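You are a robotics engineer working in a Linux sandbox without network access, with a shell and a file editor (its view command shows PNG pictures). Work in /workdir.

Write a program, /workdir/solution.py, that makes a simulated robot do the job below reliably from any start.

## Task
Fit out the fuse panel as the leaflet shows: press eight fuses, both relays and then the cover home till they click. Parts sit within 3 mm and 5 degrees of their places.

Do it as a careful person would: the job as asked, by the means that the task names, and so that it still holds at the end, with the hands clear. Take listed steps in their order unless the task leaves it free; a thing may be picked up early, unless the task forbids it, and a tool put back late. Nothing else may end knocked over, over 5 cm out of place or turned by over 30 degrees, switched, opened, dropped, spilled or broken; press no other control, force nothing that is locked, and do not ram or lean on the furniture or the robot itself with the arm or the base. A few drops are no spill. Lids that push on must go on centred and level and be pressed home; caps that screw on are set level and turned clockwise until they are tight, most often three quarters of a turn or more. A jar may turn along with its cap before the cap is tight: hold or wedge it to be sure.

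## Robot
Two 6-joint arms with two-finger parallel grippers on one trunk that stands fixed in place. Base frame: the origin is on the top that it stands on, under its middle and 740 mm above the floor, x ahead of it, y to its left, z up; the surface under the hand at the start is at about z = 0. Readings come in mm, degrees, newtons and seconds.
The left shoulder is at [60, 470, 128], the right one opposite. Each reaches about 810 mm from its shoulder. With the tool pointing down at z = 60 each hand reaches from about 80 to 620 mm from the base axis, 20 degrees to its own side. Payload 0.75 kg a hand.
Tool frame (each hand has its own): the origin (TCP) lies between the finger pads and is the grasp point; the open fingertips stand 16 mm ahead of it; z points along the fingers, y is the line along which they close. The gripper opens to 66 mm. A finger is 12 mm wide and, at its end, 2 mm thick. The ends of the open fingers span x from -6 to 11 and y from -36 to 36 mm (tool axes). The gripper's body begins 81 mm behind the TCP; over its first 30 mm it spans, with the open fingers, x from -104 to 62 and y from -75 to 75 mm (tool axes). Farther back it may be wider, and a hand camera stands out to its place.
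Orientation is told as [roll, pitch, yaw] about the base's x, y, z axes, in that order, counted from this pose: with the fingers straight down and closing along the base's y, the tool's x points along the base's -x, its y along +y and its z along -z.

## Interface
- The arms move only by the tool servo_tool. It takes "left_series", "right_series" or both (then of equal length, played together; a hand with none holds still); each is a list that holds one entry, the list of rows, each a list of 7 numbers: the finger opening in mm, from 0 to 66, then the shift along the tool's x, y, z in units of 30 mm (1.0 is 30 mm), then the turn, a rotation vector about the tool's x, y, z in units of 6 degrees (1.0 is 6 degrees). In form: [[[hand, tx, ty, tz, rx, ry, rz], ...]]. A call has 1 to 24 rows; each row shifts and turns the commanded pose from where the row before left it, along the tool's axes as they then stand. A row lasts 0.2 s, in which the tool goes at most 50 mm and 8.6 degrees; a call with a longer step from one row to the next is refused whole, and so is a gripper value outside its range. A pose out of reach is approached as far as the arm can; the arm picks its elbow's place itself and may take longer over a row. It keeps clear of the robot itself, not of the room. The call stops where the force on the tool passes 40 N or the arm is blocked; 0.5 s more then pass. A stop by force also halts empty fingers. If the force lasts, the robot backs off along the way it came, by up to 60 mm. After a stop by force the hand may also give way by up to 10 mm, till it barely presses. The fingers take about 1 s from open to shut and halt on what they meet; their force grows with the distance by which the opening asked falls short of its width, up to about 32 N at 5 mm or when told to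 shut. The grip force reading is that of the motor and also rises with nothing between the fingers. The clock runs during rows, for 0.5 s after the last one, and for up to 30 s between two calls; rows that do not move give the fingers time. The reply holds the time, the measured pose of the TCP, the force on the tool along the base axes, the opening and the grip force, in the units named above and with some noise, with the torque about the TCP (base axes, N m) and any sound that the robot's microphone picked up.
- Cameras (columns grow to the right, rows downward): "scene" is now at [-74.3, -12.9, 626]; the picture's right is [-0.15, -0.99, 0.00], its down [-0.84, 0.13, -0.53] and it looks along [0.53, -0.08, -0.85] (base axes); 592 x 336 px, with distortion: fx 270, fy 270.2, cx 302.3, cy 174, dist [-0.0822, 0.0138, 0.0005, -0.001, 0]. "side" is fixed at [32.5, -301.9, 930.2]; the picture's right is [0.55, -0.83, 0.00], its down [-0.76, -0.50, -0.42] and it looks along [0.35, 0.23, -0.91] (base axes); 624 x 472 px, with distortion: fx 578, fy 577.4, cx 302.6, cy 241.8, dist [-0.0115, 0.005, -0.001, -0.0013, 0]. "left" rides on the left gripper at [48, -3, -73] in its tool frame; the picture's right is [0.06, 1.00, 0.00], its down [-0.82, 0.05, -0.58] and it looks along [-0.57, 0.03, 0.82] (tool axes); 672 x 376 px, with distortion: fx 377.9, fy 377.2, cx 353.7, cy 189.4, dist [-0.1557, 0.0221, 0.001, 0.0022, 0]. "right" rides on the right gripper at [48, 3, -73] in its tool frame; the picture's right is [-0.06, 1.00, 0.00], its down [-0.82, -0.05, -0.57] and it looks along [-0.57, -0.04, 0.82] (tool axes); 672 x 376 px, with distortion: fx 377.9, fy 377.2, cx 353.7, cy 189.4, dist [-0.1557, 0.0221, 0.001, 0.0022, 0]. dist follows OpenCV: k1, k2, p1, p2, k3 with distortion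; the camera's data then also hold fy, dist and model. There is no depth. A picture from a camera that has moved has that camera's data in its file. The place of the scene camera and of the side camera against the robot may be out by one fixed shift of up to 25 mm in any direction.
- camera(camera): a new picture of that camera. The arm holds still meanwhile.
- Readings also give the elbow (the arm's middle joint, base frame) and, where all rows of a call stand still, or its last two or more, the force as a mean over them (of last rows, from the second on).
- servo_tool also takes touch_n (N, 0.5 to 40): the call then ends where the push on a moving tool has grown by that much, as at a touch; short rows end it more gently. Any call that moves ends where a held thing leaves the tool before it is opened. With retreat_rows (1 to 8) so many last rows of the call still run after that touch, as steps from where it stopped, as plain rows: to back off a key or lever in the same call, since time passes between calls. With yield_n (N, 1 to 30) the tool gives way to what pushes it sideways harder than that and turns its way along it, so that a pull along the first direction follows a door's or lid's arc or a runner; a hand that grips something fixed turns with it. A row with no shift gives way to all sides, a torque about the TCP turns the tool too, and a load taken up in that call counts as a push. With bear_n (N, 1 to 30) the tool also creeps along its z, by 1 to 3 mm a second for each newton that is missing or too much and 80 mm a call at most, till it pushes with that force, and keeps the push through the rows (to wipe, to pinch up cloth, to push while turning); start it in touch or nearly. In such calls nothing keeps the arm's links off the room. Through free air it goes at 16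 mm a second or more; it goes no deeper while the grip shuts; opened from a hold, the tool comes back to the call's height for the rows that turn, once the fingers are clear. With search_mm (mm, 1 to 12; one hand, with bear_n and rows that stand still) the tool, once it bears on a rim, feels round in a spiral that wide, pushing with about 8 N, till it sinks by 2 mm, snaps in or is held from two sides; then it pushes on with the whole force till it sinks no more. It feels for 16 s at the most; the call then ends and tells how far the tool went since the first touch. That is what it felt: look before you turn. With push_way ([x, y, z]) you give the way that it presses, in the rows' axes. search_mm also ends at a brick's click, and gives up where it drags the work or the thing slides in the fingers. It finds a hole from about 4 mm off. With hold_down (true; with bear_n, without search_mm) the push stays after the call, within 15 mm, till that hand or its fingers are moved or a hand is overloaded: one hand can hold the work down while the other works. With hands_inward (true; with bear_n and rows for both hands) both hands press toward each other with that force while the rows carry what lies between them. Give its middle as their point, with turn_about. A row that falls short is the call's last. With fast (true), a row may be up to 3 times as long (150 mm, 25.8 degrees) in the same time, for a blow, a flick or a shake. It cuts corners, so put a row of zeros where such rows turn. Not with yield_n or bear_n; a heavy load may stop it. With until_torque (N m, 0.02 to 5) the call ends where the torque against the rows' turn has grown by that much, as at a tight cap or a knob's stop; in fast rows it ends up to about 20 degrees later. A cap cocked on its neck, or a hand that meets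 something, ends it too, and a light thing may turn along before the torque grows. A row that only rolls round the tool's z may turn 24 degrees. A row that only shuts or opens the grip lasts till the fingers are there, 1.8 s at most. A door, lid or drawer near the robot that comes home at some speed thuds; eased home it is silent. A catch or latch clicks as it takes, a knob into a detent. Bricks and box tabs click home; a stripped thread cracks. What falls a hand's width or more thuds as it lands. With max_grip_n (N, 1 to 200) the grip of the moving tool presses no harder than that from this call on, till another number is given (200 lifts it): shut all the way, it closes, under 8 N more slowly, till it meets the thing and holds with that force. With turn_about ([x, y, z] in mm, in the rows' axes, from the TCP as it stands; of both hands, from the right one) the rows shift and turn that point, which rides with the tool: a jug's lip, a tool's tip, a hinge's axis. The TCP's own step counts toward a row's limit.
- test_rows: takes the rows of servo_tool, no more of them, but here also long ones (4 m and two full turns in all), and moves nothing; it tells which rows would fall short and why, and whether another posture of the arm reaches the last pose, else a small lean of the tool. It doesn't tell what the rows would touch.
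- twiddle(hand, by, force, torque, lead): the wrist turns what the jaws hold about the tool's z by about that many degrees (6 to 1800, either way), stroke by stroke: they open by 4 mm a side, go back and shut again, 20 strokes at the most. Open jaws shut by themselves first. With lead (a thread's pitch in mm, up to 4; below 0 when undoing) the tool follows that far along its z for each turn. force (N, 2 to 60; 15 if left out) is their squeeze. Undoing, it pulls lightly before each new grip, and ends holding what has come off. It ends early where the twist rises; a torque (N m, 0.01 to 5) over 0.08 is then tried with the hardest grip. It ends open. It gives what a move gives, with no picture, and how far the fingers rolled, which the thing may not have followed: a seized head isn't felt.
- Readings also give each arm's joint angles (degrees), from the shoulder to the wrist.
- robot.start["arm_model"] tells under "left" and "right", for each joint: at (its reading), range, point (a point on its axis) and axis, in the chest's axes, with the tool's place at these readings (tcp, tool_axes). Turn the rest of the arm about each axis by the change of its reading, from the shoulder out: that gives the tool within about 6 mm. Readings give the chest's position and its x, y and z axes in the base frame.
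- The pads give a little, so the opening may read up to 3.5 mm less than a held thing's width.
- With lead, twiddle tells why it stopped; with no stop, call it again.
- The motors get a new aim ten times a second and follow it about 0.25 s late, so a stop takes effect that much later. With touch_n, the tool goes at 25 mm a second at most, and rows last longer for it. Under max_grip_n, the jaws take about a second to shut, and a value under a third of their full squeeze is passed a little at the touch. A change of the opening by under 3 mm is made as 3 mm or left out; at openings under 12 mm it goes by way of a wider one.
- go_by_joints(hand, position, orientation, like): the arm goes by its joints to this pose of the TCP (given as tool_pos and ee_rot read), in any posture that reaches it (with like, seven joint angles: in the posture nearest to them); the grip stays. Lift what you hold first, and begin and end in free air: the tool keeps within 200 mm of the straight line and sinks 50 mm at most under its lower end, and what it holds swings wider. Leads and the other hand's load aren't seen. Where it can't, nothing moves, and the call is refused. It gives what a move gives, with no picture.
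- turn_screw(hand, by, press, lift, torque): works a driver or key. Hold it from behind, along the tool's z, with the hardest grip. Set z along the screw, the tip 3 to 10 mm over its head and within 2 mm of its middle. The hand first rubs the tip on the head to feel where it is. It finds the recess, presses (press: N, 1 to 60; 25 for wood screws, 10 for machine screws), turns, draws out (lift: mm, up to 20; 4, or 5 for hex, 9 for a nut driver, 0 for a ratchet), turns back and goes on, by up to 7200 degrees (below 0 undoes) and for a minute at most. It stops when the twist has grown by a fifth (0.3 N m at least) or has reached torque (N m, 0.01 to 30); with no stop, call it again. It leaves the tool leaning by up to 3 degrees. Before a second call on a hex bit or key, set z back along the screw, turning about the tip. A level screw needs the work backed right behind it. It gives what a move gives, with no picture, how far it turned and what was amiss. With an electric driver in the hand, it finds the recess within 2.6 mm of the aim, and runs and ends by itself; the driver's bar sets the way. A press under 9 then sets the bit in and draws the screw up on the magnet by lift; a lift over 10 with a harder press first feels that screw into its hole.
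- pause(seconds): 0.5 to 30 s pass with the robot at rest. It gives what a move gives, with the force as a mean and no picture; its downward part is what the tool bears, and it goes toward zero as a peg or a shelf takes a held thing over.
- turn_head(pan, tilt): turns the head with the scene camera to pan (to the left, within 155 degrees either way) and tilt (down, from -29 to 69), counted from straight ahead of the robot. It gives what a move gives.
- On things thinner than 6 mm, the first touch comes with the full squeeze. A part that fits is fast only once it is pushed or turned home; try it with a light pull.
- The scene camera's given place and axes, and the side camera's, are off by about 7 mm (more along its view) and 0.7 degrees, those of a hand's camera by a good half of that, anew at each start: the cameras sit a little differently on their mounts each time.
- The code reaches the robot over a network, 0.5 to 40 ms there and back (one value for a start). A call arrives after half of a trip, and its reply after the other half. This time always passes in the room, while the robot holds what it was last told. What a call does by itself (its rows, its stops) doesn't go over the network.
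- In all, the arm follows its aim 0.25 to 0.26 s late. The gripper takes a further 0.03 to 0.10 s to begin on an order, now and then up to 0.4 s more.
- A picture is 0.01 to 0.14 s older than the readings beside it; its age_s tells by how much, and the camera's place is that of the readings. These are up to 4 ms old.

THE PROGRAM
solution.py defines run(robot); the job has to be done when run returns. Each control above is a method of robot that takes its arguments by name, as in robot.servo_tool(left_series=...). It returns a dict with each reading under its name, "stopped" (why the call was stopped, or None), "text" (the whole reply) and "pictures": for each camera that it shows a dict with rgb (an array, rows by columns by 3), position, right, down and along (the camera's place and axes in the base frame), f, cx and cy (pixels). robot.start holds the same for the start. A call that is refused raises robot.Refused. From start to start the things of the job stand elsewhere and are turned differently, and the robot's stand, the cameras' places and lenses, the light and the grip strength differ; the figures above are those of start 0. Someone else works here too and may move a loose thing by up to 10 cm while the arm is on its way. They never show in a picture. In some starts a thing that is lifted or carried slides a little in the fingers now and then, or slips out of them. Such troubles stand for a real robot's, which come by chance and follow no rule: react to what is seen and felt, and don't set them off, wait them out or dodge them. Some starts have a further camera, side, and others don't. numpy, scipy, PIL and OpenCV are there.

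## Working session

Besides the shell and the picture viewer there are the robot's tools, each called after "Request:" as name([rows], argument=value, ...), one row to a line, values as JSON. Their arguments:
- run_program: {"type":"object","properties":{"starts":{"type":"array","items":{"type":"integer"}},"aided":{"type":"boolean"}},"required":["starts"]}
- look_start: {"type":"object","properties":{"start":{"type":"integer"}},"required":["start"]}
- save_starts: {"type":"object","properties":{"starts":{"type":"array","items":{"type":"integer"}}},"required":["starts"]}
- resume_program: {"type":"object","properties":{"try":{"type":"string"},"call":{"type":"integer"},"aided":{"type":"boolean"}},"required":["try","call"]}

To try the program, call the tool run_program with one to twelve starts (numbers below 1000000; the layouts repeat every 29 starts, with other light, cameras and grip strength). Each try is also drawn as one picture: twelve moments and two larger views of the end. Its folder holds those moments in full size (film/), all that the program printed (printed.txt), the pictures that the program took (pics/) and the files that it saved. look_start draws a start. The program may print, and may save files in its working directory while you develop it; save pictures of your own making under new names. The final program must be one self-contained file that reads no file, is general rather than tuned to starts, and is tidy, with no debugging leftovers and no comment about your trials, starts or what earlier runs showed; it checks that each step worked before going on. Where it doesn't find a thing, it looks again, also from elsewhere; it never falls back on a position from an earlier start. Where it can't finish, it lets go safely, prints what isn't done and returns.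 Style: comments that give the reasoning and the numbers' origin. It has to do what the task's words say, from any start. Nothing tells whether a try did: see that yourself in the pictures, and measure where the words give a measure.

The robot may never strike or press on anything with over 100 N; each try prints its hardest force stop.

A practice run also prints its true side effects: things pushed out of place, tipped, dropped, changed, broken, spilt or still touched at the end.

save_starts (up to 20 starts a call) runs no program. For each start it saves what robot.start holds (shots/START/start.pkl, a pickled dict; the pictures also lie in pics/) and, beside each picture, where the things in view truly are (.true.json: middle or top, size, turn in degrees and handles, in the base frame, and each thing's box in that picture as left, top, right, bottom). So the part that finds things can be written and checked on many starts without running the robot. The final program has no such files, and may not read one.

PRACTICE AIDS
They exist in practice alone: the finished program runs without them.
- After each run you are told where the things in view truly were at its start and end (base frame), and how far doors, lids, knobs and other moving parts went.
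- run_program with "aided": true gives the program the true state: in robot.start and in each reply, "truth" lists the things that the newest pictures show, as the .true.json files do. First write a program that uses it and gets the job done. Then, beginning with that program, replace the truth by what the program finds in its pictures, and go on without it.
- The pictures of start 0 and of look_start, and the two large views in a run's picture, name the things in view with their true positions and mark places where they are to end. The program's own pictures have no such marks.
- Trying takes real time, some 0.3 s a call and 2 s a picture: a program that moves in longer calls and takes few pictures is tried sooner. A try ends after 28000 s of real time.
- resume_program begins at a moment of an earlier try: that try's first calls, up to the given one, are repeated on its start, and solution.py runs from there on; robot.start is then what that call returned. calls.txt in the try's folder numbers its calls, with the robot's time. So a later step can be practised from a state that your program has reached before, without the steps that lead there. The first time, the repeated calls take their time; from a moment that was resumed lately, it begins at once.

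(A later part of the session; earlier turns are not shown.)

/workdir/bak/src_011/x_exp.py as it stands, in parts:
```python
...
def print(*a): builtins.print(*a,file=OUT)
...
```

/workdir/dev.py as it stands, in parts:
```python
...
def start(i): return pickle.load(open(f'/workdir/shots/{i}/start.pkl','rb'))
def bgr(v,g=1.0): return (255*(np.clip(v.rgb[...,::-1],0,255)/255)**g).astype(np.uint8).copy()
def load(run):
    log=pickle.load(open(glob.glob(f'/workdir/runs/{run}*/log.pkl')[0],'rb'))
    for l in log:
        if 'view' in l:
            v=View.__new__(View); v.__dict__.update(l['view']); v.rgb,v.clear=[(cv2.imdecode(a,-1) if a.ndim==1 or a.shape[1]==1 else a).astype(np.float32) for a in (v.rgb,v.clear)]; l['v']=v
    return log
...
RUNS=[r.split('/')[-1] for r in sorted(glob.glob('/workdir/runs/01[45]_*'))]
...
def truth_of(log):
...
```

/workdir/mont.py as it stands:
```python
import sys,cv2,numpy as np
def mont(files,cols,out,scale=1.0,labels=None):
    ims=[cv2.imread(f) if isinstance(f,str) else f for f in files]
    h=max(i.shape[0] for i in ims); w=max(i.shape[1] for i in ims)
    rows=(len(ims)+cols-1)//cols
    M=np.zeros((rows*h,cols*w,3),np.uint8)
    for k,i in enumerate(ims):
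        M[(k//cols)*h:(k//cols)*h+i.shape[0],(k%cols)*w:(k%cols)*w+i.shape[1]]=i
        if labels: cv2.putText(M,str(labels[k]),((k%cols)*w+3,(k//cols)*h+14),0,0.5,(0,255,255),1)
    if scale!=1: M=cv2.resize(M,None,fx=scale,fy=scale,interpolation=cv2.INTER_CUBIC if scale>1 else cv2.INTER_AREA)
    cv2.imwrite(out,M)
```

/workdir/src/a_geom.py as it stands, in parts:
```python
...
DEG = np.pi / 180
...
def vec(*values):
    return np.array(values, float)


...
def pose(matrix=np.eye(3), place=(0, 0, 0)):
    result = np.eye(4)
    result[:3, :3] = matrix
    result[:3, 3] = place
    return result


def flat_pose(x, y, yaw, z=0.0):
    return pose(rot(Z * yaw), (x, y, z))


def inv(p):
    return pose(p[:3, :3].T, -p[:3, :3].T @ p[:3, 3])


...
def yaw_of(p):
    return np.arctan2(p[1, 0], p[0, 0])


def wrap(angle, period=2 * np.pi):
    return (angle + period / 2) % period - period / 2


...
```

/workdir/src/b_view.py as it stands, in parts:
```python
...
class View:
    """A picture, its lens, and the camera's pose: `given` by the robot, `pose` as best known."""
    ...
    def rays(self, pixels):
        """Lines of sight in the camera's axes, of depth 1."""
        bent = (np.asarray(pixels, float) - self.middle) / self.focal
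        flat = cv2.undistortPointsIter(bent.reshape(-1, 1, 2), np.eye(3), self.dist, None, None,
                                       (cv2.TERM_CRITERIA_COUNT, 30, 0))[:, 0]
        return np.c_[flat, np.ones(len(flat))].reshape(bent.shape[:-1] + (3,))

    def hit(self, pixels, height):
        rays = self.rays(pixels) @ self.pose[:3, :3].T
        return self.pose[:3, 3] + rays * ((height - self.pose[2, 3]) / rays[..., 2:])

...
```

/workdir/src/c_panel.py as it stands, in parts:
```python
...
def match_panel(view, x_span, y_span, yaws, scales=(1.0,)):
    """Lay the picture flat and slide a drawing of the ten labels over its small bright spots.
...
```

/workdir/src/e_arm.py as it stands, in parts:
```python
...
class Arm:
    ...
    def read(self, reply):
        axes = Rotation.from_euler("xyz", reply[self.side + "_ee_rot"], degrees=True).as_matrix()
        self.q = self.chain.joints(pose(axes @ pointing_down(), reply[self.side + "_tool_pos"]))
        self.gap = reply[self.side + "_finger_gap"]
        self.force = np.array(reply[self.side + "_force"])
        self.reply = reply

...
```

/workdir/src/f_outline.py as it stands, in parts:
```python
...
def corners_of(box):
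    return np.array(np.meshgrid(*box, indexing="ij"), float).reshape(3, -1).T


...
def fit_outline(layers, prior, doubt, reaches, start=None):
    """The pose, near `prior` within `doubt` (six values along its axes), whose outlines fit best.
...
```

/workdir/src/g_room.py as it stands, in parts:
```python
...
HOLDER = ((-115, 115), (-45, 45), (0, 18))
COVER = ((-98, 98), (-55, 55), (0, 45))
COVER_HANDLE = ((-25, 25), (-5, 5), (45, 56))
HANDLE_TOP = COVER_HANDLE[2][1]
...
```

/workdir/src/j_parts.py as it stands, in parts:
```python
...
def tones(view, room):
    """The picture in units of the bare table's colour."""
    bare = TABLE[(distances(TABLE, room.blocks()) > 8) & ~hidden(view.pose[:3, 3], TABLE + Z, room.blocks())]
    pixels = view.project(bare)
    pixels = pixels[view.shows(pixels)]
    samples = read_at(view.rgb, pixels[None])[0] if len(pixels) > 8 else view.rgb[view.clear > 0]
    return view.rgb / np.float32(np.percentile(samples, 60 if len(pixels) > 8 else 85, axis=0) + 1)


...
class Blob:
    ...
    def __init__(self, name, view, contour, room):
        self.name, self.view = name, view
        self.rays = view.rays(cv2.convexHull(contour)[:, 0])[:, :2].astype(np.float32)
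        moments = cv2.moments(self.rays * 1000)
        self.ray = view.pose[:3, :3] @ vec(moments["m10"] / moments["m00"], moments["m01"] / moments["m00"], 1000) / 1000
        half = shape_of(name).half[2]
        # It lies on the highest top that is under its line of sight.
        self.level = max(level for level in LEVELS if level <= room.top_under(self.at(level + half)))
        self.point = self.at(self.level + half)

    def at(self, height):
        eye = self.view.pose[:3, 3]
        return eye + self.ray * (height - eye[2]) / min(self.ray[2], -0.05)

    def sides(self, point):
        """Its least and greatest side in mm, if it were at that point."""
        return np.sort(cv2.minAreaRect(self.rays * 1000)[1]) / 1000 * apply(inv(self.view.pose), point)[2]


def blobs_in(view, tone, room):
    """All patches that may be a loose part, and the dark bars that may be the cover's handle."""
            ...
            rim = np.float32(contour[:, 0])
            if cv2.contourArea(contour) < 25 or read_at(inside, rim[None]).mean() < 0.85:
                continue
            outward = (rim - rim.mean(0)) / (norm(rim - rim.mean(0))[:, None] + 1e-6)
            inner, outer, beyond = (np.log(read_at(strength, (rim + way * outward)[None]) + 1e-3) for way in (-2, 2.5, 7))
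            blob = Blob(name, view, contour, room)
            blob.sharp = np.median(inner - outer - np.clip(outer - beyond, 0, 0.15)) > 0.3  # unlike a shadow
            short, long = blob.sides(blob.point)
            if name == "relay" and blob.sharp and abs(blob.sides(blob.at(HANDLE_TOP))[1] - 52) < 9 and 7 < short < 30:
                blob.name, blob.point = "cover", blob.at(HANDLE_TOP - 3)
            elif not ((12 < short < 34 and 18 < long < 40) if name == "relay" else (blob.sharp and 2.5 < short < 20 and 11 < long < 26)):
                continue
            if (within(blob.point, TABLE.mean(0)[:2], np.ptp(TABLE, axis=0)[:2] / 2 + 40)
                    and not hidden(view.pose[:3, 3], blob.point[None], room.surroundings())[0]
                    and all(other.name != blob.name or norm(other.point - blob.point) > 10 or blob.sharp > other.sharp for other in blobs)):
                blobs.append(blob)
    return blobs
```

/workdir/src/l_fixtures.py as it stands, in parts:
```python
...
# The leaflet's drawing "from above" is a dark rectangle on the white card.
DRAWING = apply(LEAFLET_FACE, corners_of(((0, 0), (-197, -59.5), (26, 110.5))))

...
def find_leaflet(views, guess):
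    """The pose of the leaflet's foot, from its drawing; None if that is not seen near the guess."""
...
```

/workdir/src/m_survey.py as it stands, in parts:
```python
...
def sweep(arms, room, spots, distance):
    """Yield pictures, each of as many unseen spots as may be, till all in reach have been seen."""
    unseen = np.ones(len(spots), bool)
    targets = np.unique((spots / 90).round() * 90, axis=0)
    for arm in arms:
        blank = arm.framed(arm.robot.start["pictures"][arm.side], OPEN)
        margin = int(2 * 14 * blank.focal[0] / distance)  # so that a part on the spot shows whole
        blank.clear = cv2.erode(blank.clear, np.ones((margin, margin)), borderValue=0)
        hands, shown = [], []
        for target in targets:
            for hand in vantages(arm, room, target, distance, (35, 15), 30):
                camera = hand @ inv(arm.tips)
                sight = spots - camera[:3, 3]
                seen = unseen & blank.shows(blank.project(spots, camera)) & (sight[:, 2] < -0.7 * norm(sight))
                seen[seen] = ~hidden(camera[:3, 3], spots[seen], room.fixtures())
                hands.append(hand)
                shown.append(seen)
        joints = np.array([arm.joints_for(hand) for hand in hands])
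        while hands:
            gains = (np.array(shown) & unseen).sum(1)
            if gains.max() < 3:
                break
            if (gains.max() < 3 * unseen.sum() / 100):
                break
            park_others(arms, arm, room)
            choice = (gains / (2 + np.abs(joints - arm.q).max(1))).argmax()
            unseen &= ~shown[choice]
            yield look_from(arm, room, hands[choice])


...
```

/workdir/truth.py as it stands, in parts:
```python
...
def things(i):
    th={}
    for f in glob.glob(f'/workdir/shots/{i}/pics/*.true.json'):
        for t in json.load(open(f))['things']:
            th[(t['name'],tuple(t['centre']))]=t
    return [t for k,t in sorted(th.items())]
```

View /workdir/start0/pics/000_side.png

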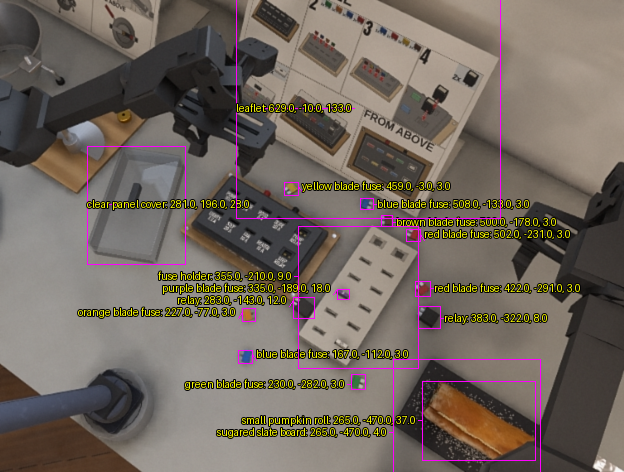

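```bash
cd /workdir && cat > t.py <<'E'
from dev import *
log=load(RUNS[0]); ims=[]
for r in RUNS[:3]:
    log=load(r)
    ims+=[bgr(l['v'],0.8) for l in log if l['kind']=='pic' and l['tag'] in('cover',)]
rm=np.vstack([np.hstack(ims[i:i+2]) for i in range(0,6,2)])
cv2.imwrite('v/a.png',rm)
E
rm -f v/a.png; python3 t.py; python3 - <<'E'
import json
for t in json.load(open('/workdir/start0/pics/000_side.true.json')) if __import__('os').path.exists('/workdir/start0/pics/000_side.true.json') else json.load(open(__import__('glob').glob('/workdir/shots/0/pics/*side*.true.json')[0])): print(t)
E
```

```text
time_s
things
```

View /workdir/v/a.png

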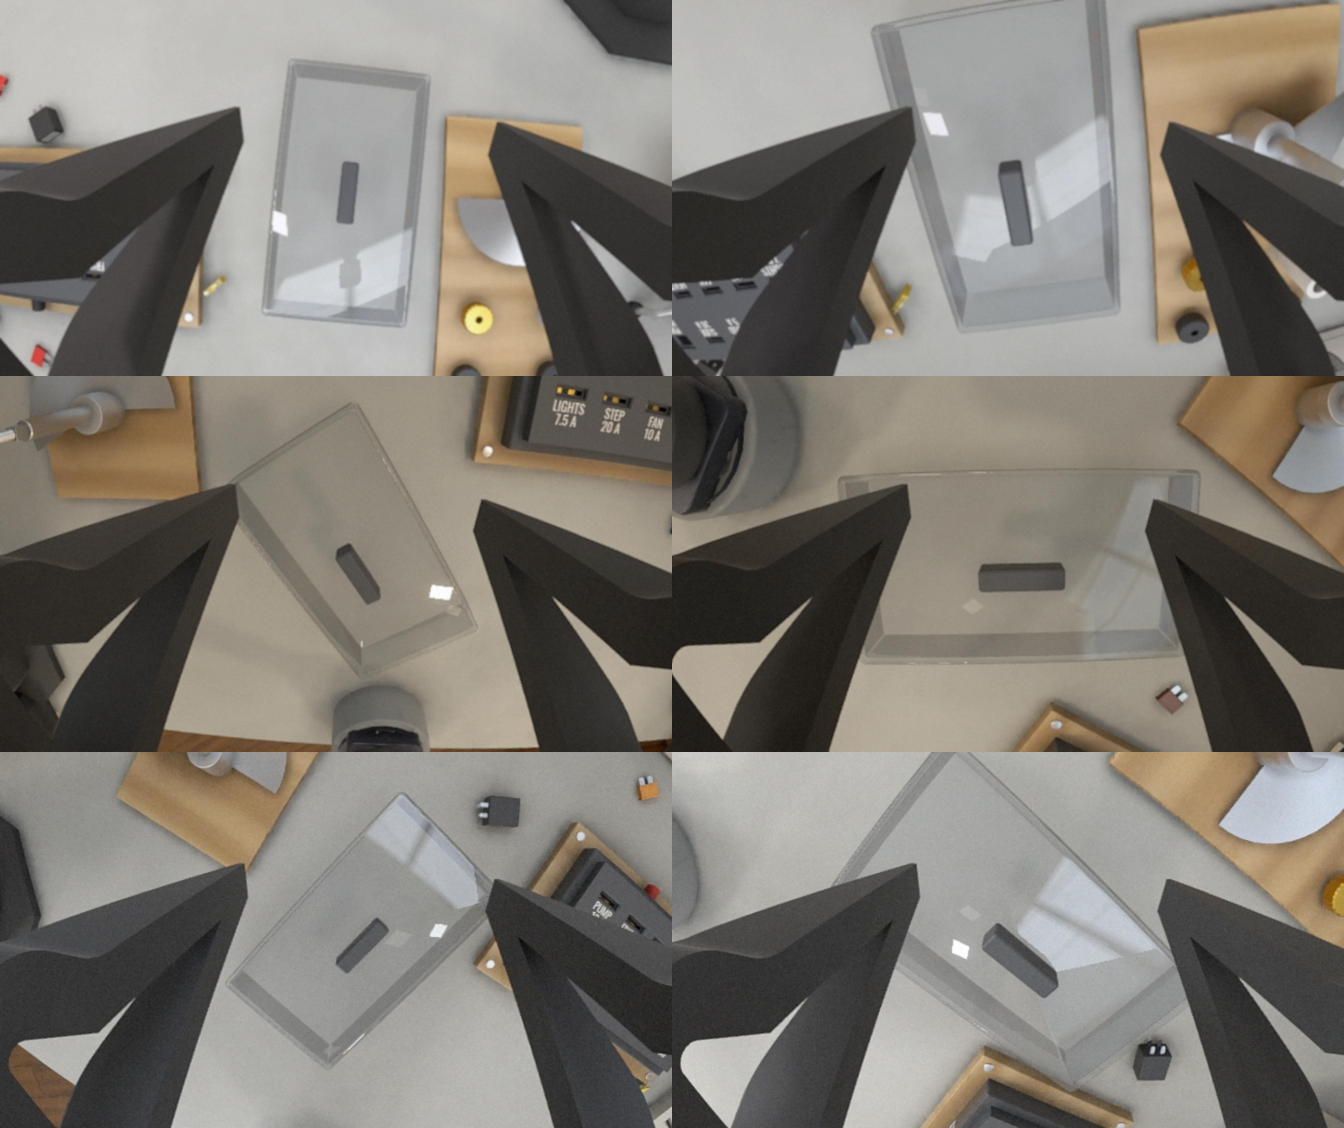

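```bash
cd /workdir && cat t_loc.py t_sur.py truth.py lint.py | head -120; python3 - <<'E'
import json,glob
for t in json.load(open(glob.glob('/workdir/shots/0/pics/*side*.true.json')[0]))['things']: print(t)
E
```

```text
from dev import *
import os
if not os.path.exists('/tmp/close.pkl'):
    C=[]
    for r in RUNS:
        log=load(r); room,parts=truth_of(log); room.cover=None
        for t in [l for l in log if l['kind']=='target']:
            V=[l['v'] for l in log if l['kind']=='pic' and l['tag']==t['tag'] and l['v'].clear.any()]
            for v in V: v.rgb=v.rgb.astype(np.uint8); v.clear=v.clear.astype(np.uint8)
            C.append((r,room.__dict__,t['c']-Y*3.3,t['thing'],[v.__dict__ for v in V]))
    pickle.dump(C,open('/tmp/close.pkl','wb'))
ims=[];rel=[];rows=[]
for r,rd,c,th,Vd in pickle.load(open('/tmp/close.pkl','rb')):
        room=Room(np.eye(4)); room.__dict__.update(rd); V=[]
        for d in Vd: v=View.__new__(View); v.__dict__.update(d); v.rgb=v.rgb.astype(np.float32); v.clear=v.clear.astype(np.float32); V.append(v)
        n=th['name'].split()[0]; T={v:tones(v,room) for v in V}; B=[]
        for v in V:
            b=[b for b in blobs_in(v,T[v],room) if b.name==n and norm(b.point-c)<22]
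            B.append((v,T[v],b[0].point if b else c+2))
            if not b: print(r,n,c,'no blob')
        p=None; bad=False
        if B:
            t0=time.time(); p,s,lead=locate(n,B,0,room.tops()); sh=RELAY if n=='relay' else FUSE; mid=apply(p,(sh.whole[0,1]/2,0,0))
            tilt=np.arccos(-p[2,0])/DEG; dy=wrap(np.arctan2(p[1,1],p[0,1])-th['yaw']*DEG,np.pi)/DEG
            rows.append(np.r_[mid-c,dy,tilt-th['tilt'],s,lead,time.time()-t0])
            if norm(mid-c)>5 or abs(dy)>4 or abs(tilt-th['tilt'])>10 or s<0.5 or lead<0.05: bad=True; print(r[4:],n,th['tilt'],rows[-1][:-1])
        if bad:
            for v in V[:3]:
                x,y=(v.project(c)-50).astype(int); im=crop(v,x,y,100,100,1.6,.8); ims.append(im)
                if p is not None: draw_box(im,v,p,*sh.body.T,(0,255,255),x,y,1.6); draw_pts(im,v.project(apply(p,(sh.whole[0,1],0,0))),(255,0,255),x,y,1.6)
        if len(sys.argv)>1 and n=='relay' and len(rel)<8 and th['tilt']==90 and B: rel.append(np.uint8(V[0].sample(V[0].rgb,apply(p,grid((15,35),(-12,12),.15,4))))[...,::-1].copy())
rows=np.array(rows); print(len(rows)); print(np.percentile(rows,(0,5,50,95,100),axis=0))
mont(rel+ims[:48],8,'v/a.png')
from dev import *
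ims=[];t0=time.time();nv=0;good=[];bad=[]
for r in RUNS:
    log=load(r); room,parts=truth_of(log); parts.append(('cover',apply(room.cover,(0,0,53)),None)); room.cover=None; cnt=np.zeros(len(parts),int); fp=[]
    for l in log:
        if l['kind']!='pic' or l['tag']!='survey': continue
        v=l['v']; nv+=1; T=tones(v,room)
        for b in blobs_in(v,T,room):
            d=[norm(b.point-c)+99*(n!=b.name) for n,c,t in parts]; k=np.argmin(d)
            q=locate(b.name,[(v,T,b.point)],b.level,room.tops())[1:] if b.name!='cover' else (1,1)
            if d[k]<15: cnt[k]+=1; good.append((b.name=='relay',b.sharp,*q))
            else:
                bad.append((b.name,b.sharp,round(q[0],2),round(q[1],2))); x,y=np.maximum(v.project(b.point)-35,0).astype(int); im=crop(v,x,y,70,70,1.5); cv2.putText(im,b.name+' %.2f'%q[0],(2,12),0,.4,(0,255,255)); ims.append(im)
    if cnt.min()<2: print(r,cnt)
g=np.array(good,float)
for a in (0,1):
    for s in (0,1):
        k=g[(g[:,0]==a)&(g[:,1]==s)]
        if len(k): print('relay',a,'sharp',s,len(k),np.percentile(k[:,2],(0,5,25,50)),np.percentile(k[:,3],(0,25,50)))
print([tuple(map(str,b)) for b in bad if b[2]>0.25],len(bad),(time.time()-t0)/nv)
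mont(ims[:48],12,'v/b.png')
import json,glob,pickle
def things(i):
    th={}
    for f in glob.glob(f'/workdir/shots/{i}/pics/*.true.json'):
        for t in json.load(open(f))['things']:
            th[(t['name'],tuple(t['centre']))]=t
    return [t for k,t in sorted(th.items())]
import symtable,builtins,ast,sys,re
src=open('/workdir/solution.py').read(); top=symtable.symtable(src,'s','exec')
defined={s.get_name() for s in top.get_symbols() if s.is_assigned() or s.is_imported() or s.is_namespace()}|set(dir(builtins))
used=set()
def walk(t):
    for s in t.get_symbols():
        if s.is_referenced() and (s.is_global() or t is top):
            used.add(s.get_name())
            if s.get_name() not in defined: print('UNDEFINED',s.get_name(),'in',t.get_name())
    for c in t.get_children(): walk(c)
walk(top)
if 'run' not in defined: print('NO run')
tree=ast.parse(src)
stored={n.attr for n in ast.walk(tree) if isinstance(n,ast.Attribute) and isinstance(n.ctx,ast.Store)}|{n.name for n in ast.walk(tree) if isinstance(n,ast.FunctionDef)}
for n in ast.walk(tree):
    if isinstance(n,ast.Attribute) and isinstance(n.value,ast.Name) and n.value.id in('arm','room','self','part','view','shape','job') and n.attr not in stored: print('ATTR?',n.value.id,n.attr,n.lineno)
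if len(sys.argv)>1: print('unused',sorted(defined-used-set(dir(builtins))))
{'name': 'red blade fuse', 'centre': [502.0, -231.0, 3.0], 'size': [19.0, 5.0, 19.0], 'yaw': 7.0, 'tilt': 90, 'foot_top_z': [0.0, 5.0], 'box': [406, 229, 420, 241]}
{'name': 'blue blade fuse', 'centre': [508.0, -133.0, 3.0], 'size': [19.0, 5.0, 19.0], 'yaw': -170.0, 'tilt': 90, 'foot_top_z': [0.0, 5.0], 'box': [360, 198, 373, 209]}
{'name': 'orange blade fuse', 'centre': [227.0, -77.0, 3.0], 'size': [19.0, 5.0, 19.0], 'yaw': -130.0, 'tilt': 90, 'foot_top_z': [0.0, 5.0], 'box': [242, 308, 255, 321]}
{'name': 'green blade fuse', 'centre': [230.0, -282.0, 3.0], 'size': [19.0, 5.0, 19.0], 'yaw': -165.0, 'tilt': 90, 'foot_top_z': [0.0, 5.0], 'box': [351, 374, 365, 389]}
{'name': 'brown blade fuse', 'centre': [500.0, -178.0, 3.0], 'size': [19.0, 5.0, 19.0], 'yaw': 31.0, 'tilt': 90, 'foot_top_z': [0.0, 5.0], 'box': [381, 215, 392, 226]}
{'name': 'yellow blade fuse', 'centre': [459.0, -3.0, 3.0], 'size': [19.0, 5.0, 19.0], 'yaw': 70.0, 'tilt': 90, 'foot_top_z': [0.0, 5.0], 'box': [284, 182, 298, 195]}
{'name': 'red blade fuse', 'centre': [422.0, -291.0, 3.0], 'size': [19.0, 5.0, 19.0], 'yaw': -20.0, 'tilt': 90, 'foot_top_z': [0.0, 5.0], 'box': [415, 281, 430, 296]}
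{'name': 'blue blade fuse', 'centre': [167.0, -112.0, 3.0], 'size': [19.0, 5.0, 19.0], 'yaw': 20.0, 'tilt': 90, 'foot_top_z': [0.0, 5.0], 'box': [238, 350, 252, 363]}
{'name': 'relay', 'centre': [383.0, -322.0, 8.0], 'size': [22.0, 15.0, 31.0], 'yaw': -3.0, 'tilt': 90, 'foot_top_z': [0.0, 15.0], 'box': [418, 306, 440, 328]}
{'name': 'relay', 'centre': [283.0, -143.0, 12.0], 'size': [22.0, 15.0, 31.0], 'yaw': -1.0, 'tilt': 107, 'foot_top_z': [0.0, 24.0], 'box': [293, 297, 314, 318]}
{'name': 'clear panel cover', 'centre': [281.0, 196.0, 28.0], 'size': [196.0, 110.0, 56.0], 'yaw': -156.0, 'tilt': 0, 'foot_top_z': [0.0, 56.0], 'box': [87, 146, 185, 264]}
{'name': 'small pumpkin roll', 'centre': [265.0, -470.0, 37.0], 'size': [170.0, 63.0, 57.0], 'yaw': -90.0, 'tilt': 0, 'foot_top_z': [8.0, 65.0], 'box': [422, 381, 535, 460]}
{'name': 'sugared slate board', 'centre': [265.0, -470.0, 4.0], 'size': [220.0, 120.0, 8.0], 'yaw': -90.0, 'tilt': 0, 'foot_top_z': [0.0, 8.0], 'box': [393, 359, 540, 486]}
{'name': 'purple blade fuse', 'centre': [335.0, -189.0, 18.0], 'size': [19.0, 5.0, 19.0], 'yaw': -90.0, 'tilt': 0, 'foot_top_z': [9.0, 28.0], 'box': [337, 289, 349, 299]}
{'name': 'leaflet', 'centre': [629.0, -10.0, 133.0], 'size': [420.0, 193.0, 265.0], 'yaw': -90.0, 'tilt': 0, 'foot_top_z': [0.0, 265.0], 'box': [236, -3, 500, 218]}
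{'name': 'fuse holder', 'centre': [355.0, -210.0, 9.0], 'size': [90.0, 230.0, 18.0], 'yaw': -90.0, 'tilt': 0, 'foot_top_z': [0.0, 18.0], 'box': [298, 226, 418, 368]}
```

```bash
cd /workdir && mkdir -p bak/src_013 && cp src/* bak/src_013/ && python3 - <<'E'
import re
def sub(f,a,b):
    s=open('src/'+f).read(); assert a in s,(f,a); open('src/'+f,'w').write(s.replace(a,b))
sub('g_room.py','''COVER = ((-98, 98), (-55, 55), (0, 45))
COVER_HANDLE = ((-25, 25), (-5, 5), (45, 56))''','''COVER = ((-98, 98), (-55, 55), (0, 42))
COVER_HANDLE = ((-21.7, 21.7), (-5.8, 5.8), (42, 56))''')
sub('j_parts.py','abs(blob.sides(blob.at(HANDLE_TOP))[1] - 52) < 9','abs(blob.sides(blob.at(HANDLE_TOP))[1] - 48) < 9')
sub('l_fixtures.py','(-197, -59.5)','(-193.7, -56.2)')
sub('m_survey.py','''            if gains.max() < 3:
                break
            if (gains.max() < 3 * unseen.sum() / 100):
                break
''','''            if gains.max() < max(3, 0.03 * unseen.sum()):
                break
''')
sub('j_parts.py','''        self.rays = view.rays(cv2.convexHull(contour)[:, 0])[:, :2].astype(np.float32)
''','''        self.rim = cv2.convexHull(contour)[:, 0]
        self.rays = view.rays(self.rim)[:, :2].astype(np.float32)
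''')
E
cat >> src/l_fixtures.py <<'E'


def fit_cover(views, prior, doubt, walls=True):
    """Fit the cover by its dark handle and by its walls, which are a little darker than the table.

    Returns the pose and the shares of the handle's and of the walls' outline that were found.
    """
    layers = []
    for view, tone in views:
        grey = cv2.GaussianBlur(tone.mean(2), (0, 0), 0.7)
        layers += [(view, 1.3 - grey, 0.05, [corners_of(COVER_HANDLE)])] + [(view, 1.3 - grey, 0.025, [corners_of(COVER)])] * walls
    found, shares = fit_outline(layers, prior, doubt, (10, 7, 4, 2))
    return found, np.reshape(shares, (len(views), -1)).mean(0)


def locate_cover(blob, tone):
    """The cover's pose from a view of its handle, and how well the walls bear it out."""
    rim = blob.view.hit(blob.rim, HANDLE_TOP - 3)[:, :2]
    middle, (length, width), angle = cv2.minAreaRect(np.float32(rim))
    rough = flat_pose(*middle, (angle + 90 * (width > length)) * DEG)
    doubt = vec(4, 4, 0.5, 0.2 * DEG, 0.2 * DEG, 8 * DEG)
    rough, _ = fit_cover([(blob.view, tone)], rough, doubt, walls=False)
    found, shares = fit_cover([(blob.view, tone)], rough, doubt)
    return flat_pose(*found[:2, 3], yaw_of(found)), shares.min()
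E
cat > t.py <<'E'
from dev import *
ims=[]
for r in RUNS:
    log=load(r); room,parts=truth_of(log); C=room.cover; room.cover=None
    for l in log:
        if l['kind']=='pic' and l['tag'] in('cover','survey'):
            v=l['v']; T=tones(v,room); B=[b for b in blobs_in(v,T,room) if b.name=='cover']
            if not B and l['tag']=='cover': print(r,'none')
            for b in B:
                p,s=locate_cover(b,T); print(r[4:],l['tag'],(p[:2,3]-C[:2,3]),round(wrap(yaw_of(p)-yaw_of(C),np.pi)/DEG,1),round(s,2))
# leaflet from the scene camera
import truth
for i in range(29):
    s=start(i); v=View(s['pictures']['scene']); sc,panel,_=match_panel(v,(150,550),(-350,350),np.arange(-30,31,3)*DEG); v.pose=inv(panel)@v.pose
    f=find_leaflet([v],flat_pose(177,0,0)); py={0:-10,3:-10,6:-10,7:-110,11:-110,25:-110,27:-110,13:-160}.get(i,-60)
    t=[t for t in truth.things(i) if t['name']=='leaflet' and abs(t['centre'][1]-py)<200][0]; L=inv(flat_pose(355,py,0))@flat_pose(*t['centre'][:2],(t['yaw']+90)*DEG)@pose(place=(-96.5,0,0))
    print(i,round(sc,2),panel[:2,3]-(355,py),round(yaw_of(panel)/DEG),None if f is None else (f[:2,3]-L[:2,3],round((yaw_of(f)-yaw_of(L))/DEG)),L[:2,3])
E
python3 t.py
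```

```text
start12 survey [-0.42 -0.74] 0.4 0.69
start12 survey [-0.24  0.19] -0.2 0.54
start12 survey [-0.34 -0.87] -0.2 0.97
014_start12 none
start12 cover [ 2.35 -0.08] -0.4 0.73
start13 survey [0.31 1.29] -0.2 0.98
start13 survey [-0.1   0.41] 0.1 0.88
start13 survey [0.96 0.14] 0.0 0.94
start13 cover [1.83 1.6 ] 0.0 0.92
start13 cover [ 0.9  -1.26] 0.4 0.42
start27 survey [ 0.78 -0.84] -0.2 0.88
start27 survey [1.23 0.38] -0.4 0.96
start27 cover [0.59 0.87] -0.4 0.91
start27 cover [-0.25  0.3 ] -0.6 0.74
start7 survey [0.63 0.11] -0.2 0.94
start7 survey [0.77 0.71] -0.4 0.94
start7 cover [2.2  0.25] -0.3 0.99
start7 cover [2.08 0.55] -0.3 0.87
start35 survey [ 0.32 -0.66] -0.1 0.6
start35 survey [ 1.28 -0.52] -0.3 0.68
start35 survey [ 0.85 -1.13] -0.4 0.44
start35 cover [0.98 0.41] -0.3 0.86
start35 cover [ 1.4  -0.76] 0.0 0.87
start39 survey [ 1.06 -0.42] -0.3 0.92
start39 cover [1.81 1.51] -0.2 0.97
start39 cover [1.99 1.58] -0.2 0.93
start43 survey [-1.93 -1.44] 0.2 0.69
start43 survey [-0.2   1.04] 0.1 0.97
start43 cover [3.81 0.88] 0.2 0.98
start43 cover [3.88 0.41] 0.1 0.96
start47 survey [ 100.94 -151.45] 43.3 0.08
start47 survey [-0.08  0.23] -0.0 0.56
start47 cover [4.51 0.78] -0.0 0.93
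start47 cover [5.65 1.34] 0.0 0.94
start48 survey [ 4.32 -3.74] -0.8 0.52
start48 cover [3.05 0.04] -0.4 0.89
start48 cover [4.16 0.75] -0.8 0.88
start50 survey [-0.29  1.44] 0.9 0.83
start50 survey [ 1.07 -0.43] 0.2 0.97
start50 cover [1.13 0.4 ] 0.5 0.97
start50 cover [1.51 0.46] 0.5 0.99
start51 survey [ 0.51 -0.36] -0.0 0.79
start51 survey [0.37 0.84] 0.0 0.79Traceback (most recent call last):
  File "/workdir/t.py", line 7, in <module>
    v=l['v']; T=tones(v,room); B=[b for b in blobs_in(v,T,room) if b.name=='cover']
                ~~~~~^^^^^^^^
  File "/workdir/src/j_parts.py", line 18, in tones
    return view.rgb / np.float32(np.percentile(samples, 60 if len(pixels) > 8 else 85, axis=0) + 1)
                                 ~~~~~~~~~~~~~^^^^^^^^^^^^^^^^^^^^^^^^^^^^^^^^^^^^^^^^^^^^^^^^
    return _quantile_unchecked(
        a, q, axis, out, overwrite_input, method, keepdims, weights)
    return _ureduce(a,
                    func=_quantile_ureduce_func,
    ...<5 lines>...
                    overwrite_input=overwrite_input,
                    method=method)
    r = func(a, **kwargs)
    result = _quantile(arr,
                       quantiles=q,
    ...<2 lines>...
                       out=out,
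                       weights=wgt)
    slices_having_nans = np.isnan(arr[-1, ...])
                                  ~~~^^^^^^^^^
IndexError: index -1 is out of bounds for axis 0 with size 0
```

```bash
cd /workdir && sed -i 's/else view.rgb\[view.clear > 0\]$/else view.rgb.reshape(-1, 3)/' src/j_parts.py && sed -i '3,10d' t.py && python3 t.py
```

```text
0 0.92 [17.  2.] 0 (array([ 9.22, -5.55]), -1) [177.5   0. ]
1 0.94 [ 13. -12.] 0 (array([ 8.35, -3.82]), -2) [177.5   0. ]
2 0.89 [ 1. 14.] 0 (array([10.47, -1.76]), -3) [177.5   0. ]Traceback (most recent call last):
  File "/workdir/t.py", line 8, in <module>
    t=[t for t in truth.things(i) if t['name']=='leaflet' and abs(t['centre'][1]-py)<200][0]; L=inv(flat_pose(355,py,0))@flat_pose(*t['centre'][:2],(t['yaw']+90)*DEG)@pose(place=(-96.5,0,0))
      ~~~~~~~~~~~~~~~~~~~~~~~~~~~~~~~~~~~~~~~~~~~~~~~~~~~~~~~~~~~~~~~~~~~~~~~~~~~~~~~~~~~^^^
IndexError: list index out of range
```

```bash
cd /workdir && sed -i "s/abs(t\['centre'\]\[1\]-py)<200\]\[0\]/True]; t=min(t,key=lambda t:abs(t['centre'][1]-py))/" t.py && python3 t.py | sed 's/array//'
```

```text
0 0.92 [17.  2.] 0 (([ 9.22, -5.55]), -1) [177.5   0. ]
1 0.94 [ 13. -12.] 0 (([ 8.35, -3.82]), -2) [177.5   0. ]
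2 0.89 [ 1. 14.] 0 (([10.47, -1.76]), -3) [177.5   0. ]Traceback (most recent call last):
  File "/workdir/t.py", line 8, in <module>
    t=[t for t in truth.things(i) if t['name']=='leaflet' and True]; t=min(t,key=lambda t:abs(t['centre'][1]-py)); L=inv(flat_pose(355,py,0))@flat_pose(*t['centre'][:2],(t['yaw']+90)*DEG)@pose(place=(-96.5,0,0))
                                                                       ~~~^^^^^^^^^^^^^^^^^^^^^^^^^^^^^^^^^^^^^^^
ValueError: min() iterable argument is empty
```

```bash
cd /workdir && cat > t.py <<'E'
from dev import *
import truth
for i in range(32):
    s=start(i); v=View(s['pictures']['scene']); sc,panel,_=match_panel(v,(150,550),(-350,350),np.arange(-30,31,3)*DEG); v.pose=inv(panel)@v.pose
    f=find_leaflet([v],flat_pose(177,0,0)); py={0:-10,3:-10,6:-10,7:-110,11:-110,25:-110,27:-110,13:-160}.get(i%29,-60)
    t=[t for t in truth.things(i) if t['name']=='leaflet' and abs(t['centre'][1]-py)<200]
    L=inv(flat_pose(355,py,0))@flat_pose(*t[0]['centre'][:2],(t[0]['yaw']+90)*DEG)@pose(place=(-96.5,0,0)) if t else flat_pose(177,0,0)
    print(i,round(sc,2),(panel[:2,3]-(355,py)).round(),round(yaw_of(panel)/DEG),None if f is None else (*(f[:2,3]-L[:2,3]).round().tolist(),round((yaw_of(f)-yaw_of(L))/DEG)),L[:2,3].round() if t else '', s['head pan, tilt'])
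E
python3 t.py
```

```text
0 0.92 [17.  2.] 0 (9.0, -6.0, -1) [178.   0.] [-8.6, 57.8]
1 0.94 [ 13. -12.] 0 (8.0, -4.0, -2) [178.   0.] [-20.1, 58.2]
2 0.89 [ 1. 14.] 0 (10.0, -2.0, -3) [178.   0.] [3.6, 56.4]
3 0.86 [  9. -10.] 0 (15.0, -5.0, -3)  [-1.5, 48.4]
4 0.91 [  3. -10.] 0 (16.0, -3.0, -3) [178.   0.] [-25.9, 56.3]
5 0.91 [13. -2.] 0 (12.0, -4.0, -3)  [-11.1, 60.8]
6 0.9 [1. 0.] 0 (10.0, -5.0, -1) [177.  28.] [-6.7, 54.3]
7 0.92 [ 7. -2.] 0 (-9.0, 34.0, 3)  [-30.5, 51.4]
8 0.93 [ 19. -10.] 0 (17.0, -4.0, -2)  [-20.8, 58.0]
9 0.94 [ 5. -2.] 0 (4.0, 14.0, -1)  [3.6, 57.6]
10 0.92 [11. -6.] 0 (11.0, 18.0, -5)  [-18.3, 55.3]
11 0.87 [  1. -16.] 0 (-10.0, -10.0, -2)  [-6.9, 59.3]
12 0.92 [ 11. -20.] 0 (6.0, -3.0, 0) [176.  30.] [-10.8, 50.7]
13 0.92 [-1.  0.] 0 (5.0, -2.0, -1)  [-23.3, 61.7]
14 0.86 [13.  6.] 0 (20.0, -5.0, -4)  [-14.6, 50.1]
15 0.87 [ 17. -14.] 0 (24.0, -5.0, -5)  [-19.1, 65.7]
16 0.87 [21. 12.] 0 (13.0, -1.0, -3) [178.   0.] [-7.5, 54.2]
17 0.89 [21. -4.] 0 (23.0, -5.0, -5) [178.   0.] [7.7, 64.9]
18 0.9 [ 13. -14.] 0 (7.0, -38.0, -3)  [3.4, 62.4]
19 0.86 [29. -6.] 0 (-2.0, -6.0, -4)  [3.6, 56.0]
20 0.87 [17. 16.] 0 (-3.0, -19.0, -3)  [5.3, 61.7]
21 0.92 [3. 4.] 0 (8.0, -1.0, -2)  [-6.2, 57.5]
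22 0.89 [ 23. -10.] 0 (16.0, -5.0, -3)  [-22.7, 62.8]
23 0.86 [5. 0.] 0 (-4.0, -3.0, 0) [178.   0.] [8.6, 60.6]
24 0.9 [ 11. -10.] 0 (14.0, -4.0, -3)  [5.7, 59.6]
25 0.92 [35. -4.] 0 (18.0, -21.0, -2)  [-10.4, 54.0]
26 0.94 [-7.  2.] 0 (4.0, -11.0, 0)  [14.8, 60.4]
27 0.92 [11. -4.] 0 (8.0, -4.0, -2)  [-21.7, 53.1]
28 0.91 [1. 2.] 0 (4.0, -2.0, -1)  [-13.0, 65.1]
29 0.91 [19.  0.] 0 (13.0, -9.0, -2)  [-3.8, 63.8]
30 0.85 [13.  2.] 0 (21.0, -3.0, -5)  [-7.5, 56.7]
31 0.84 [ 23. -14.] 0 (23.0, -4.0, -3)  [-25.8, 58.3]
```

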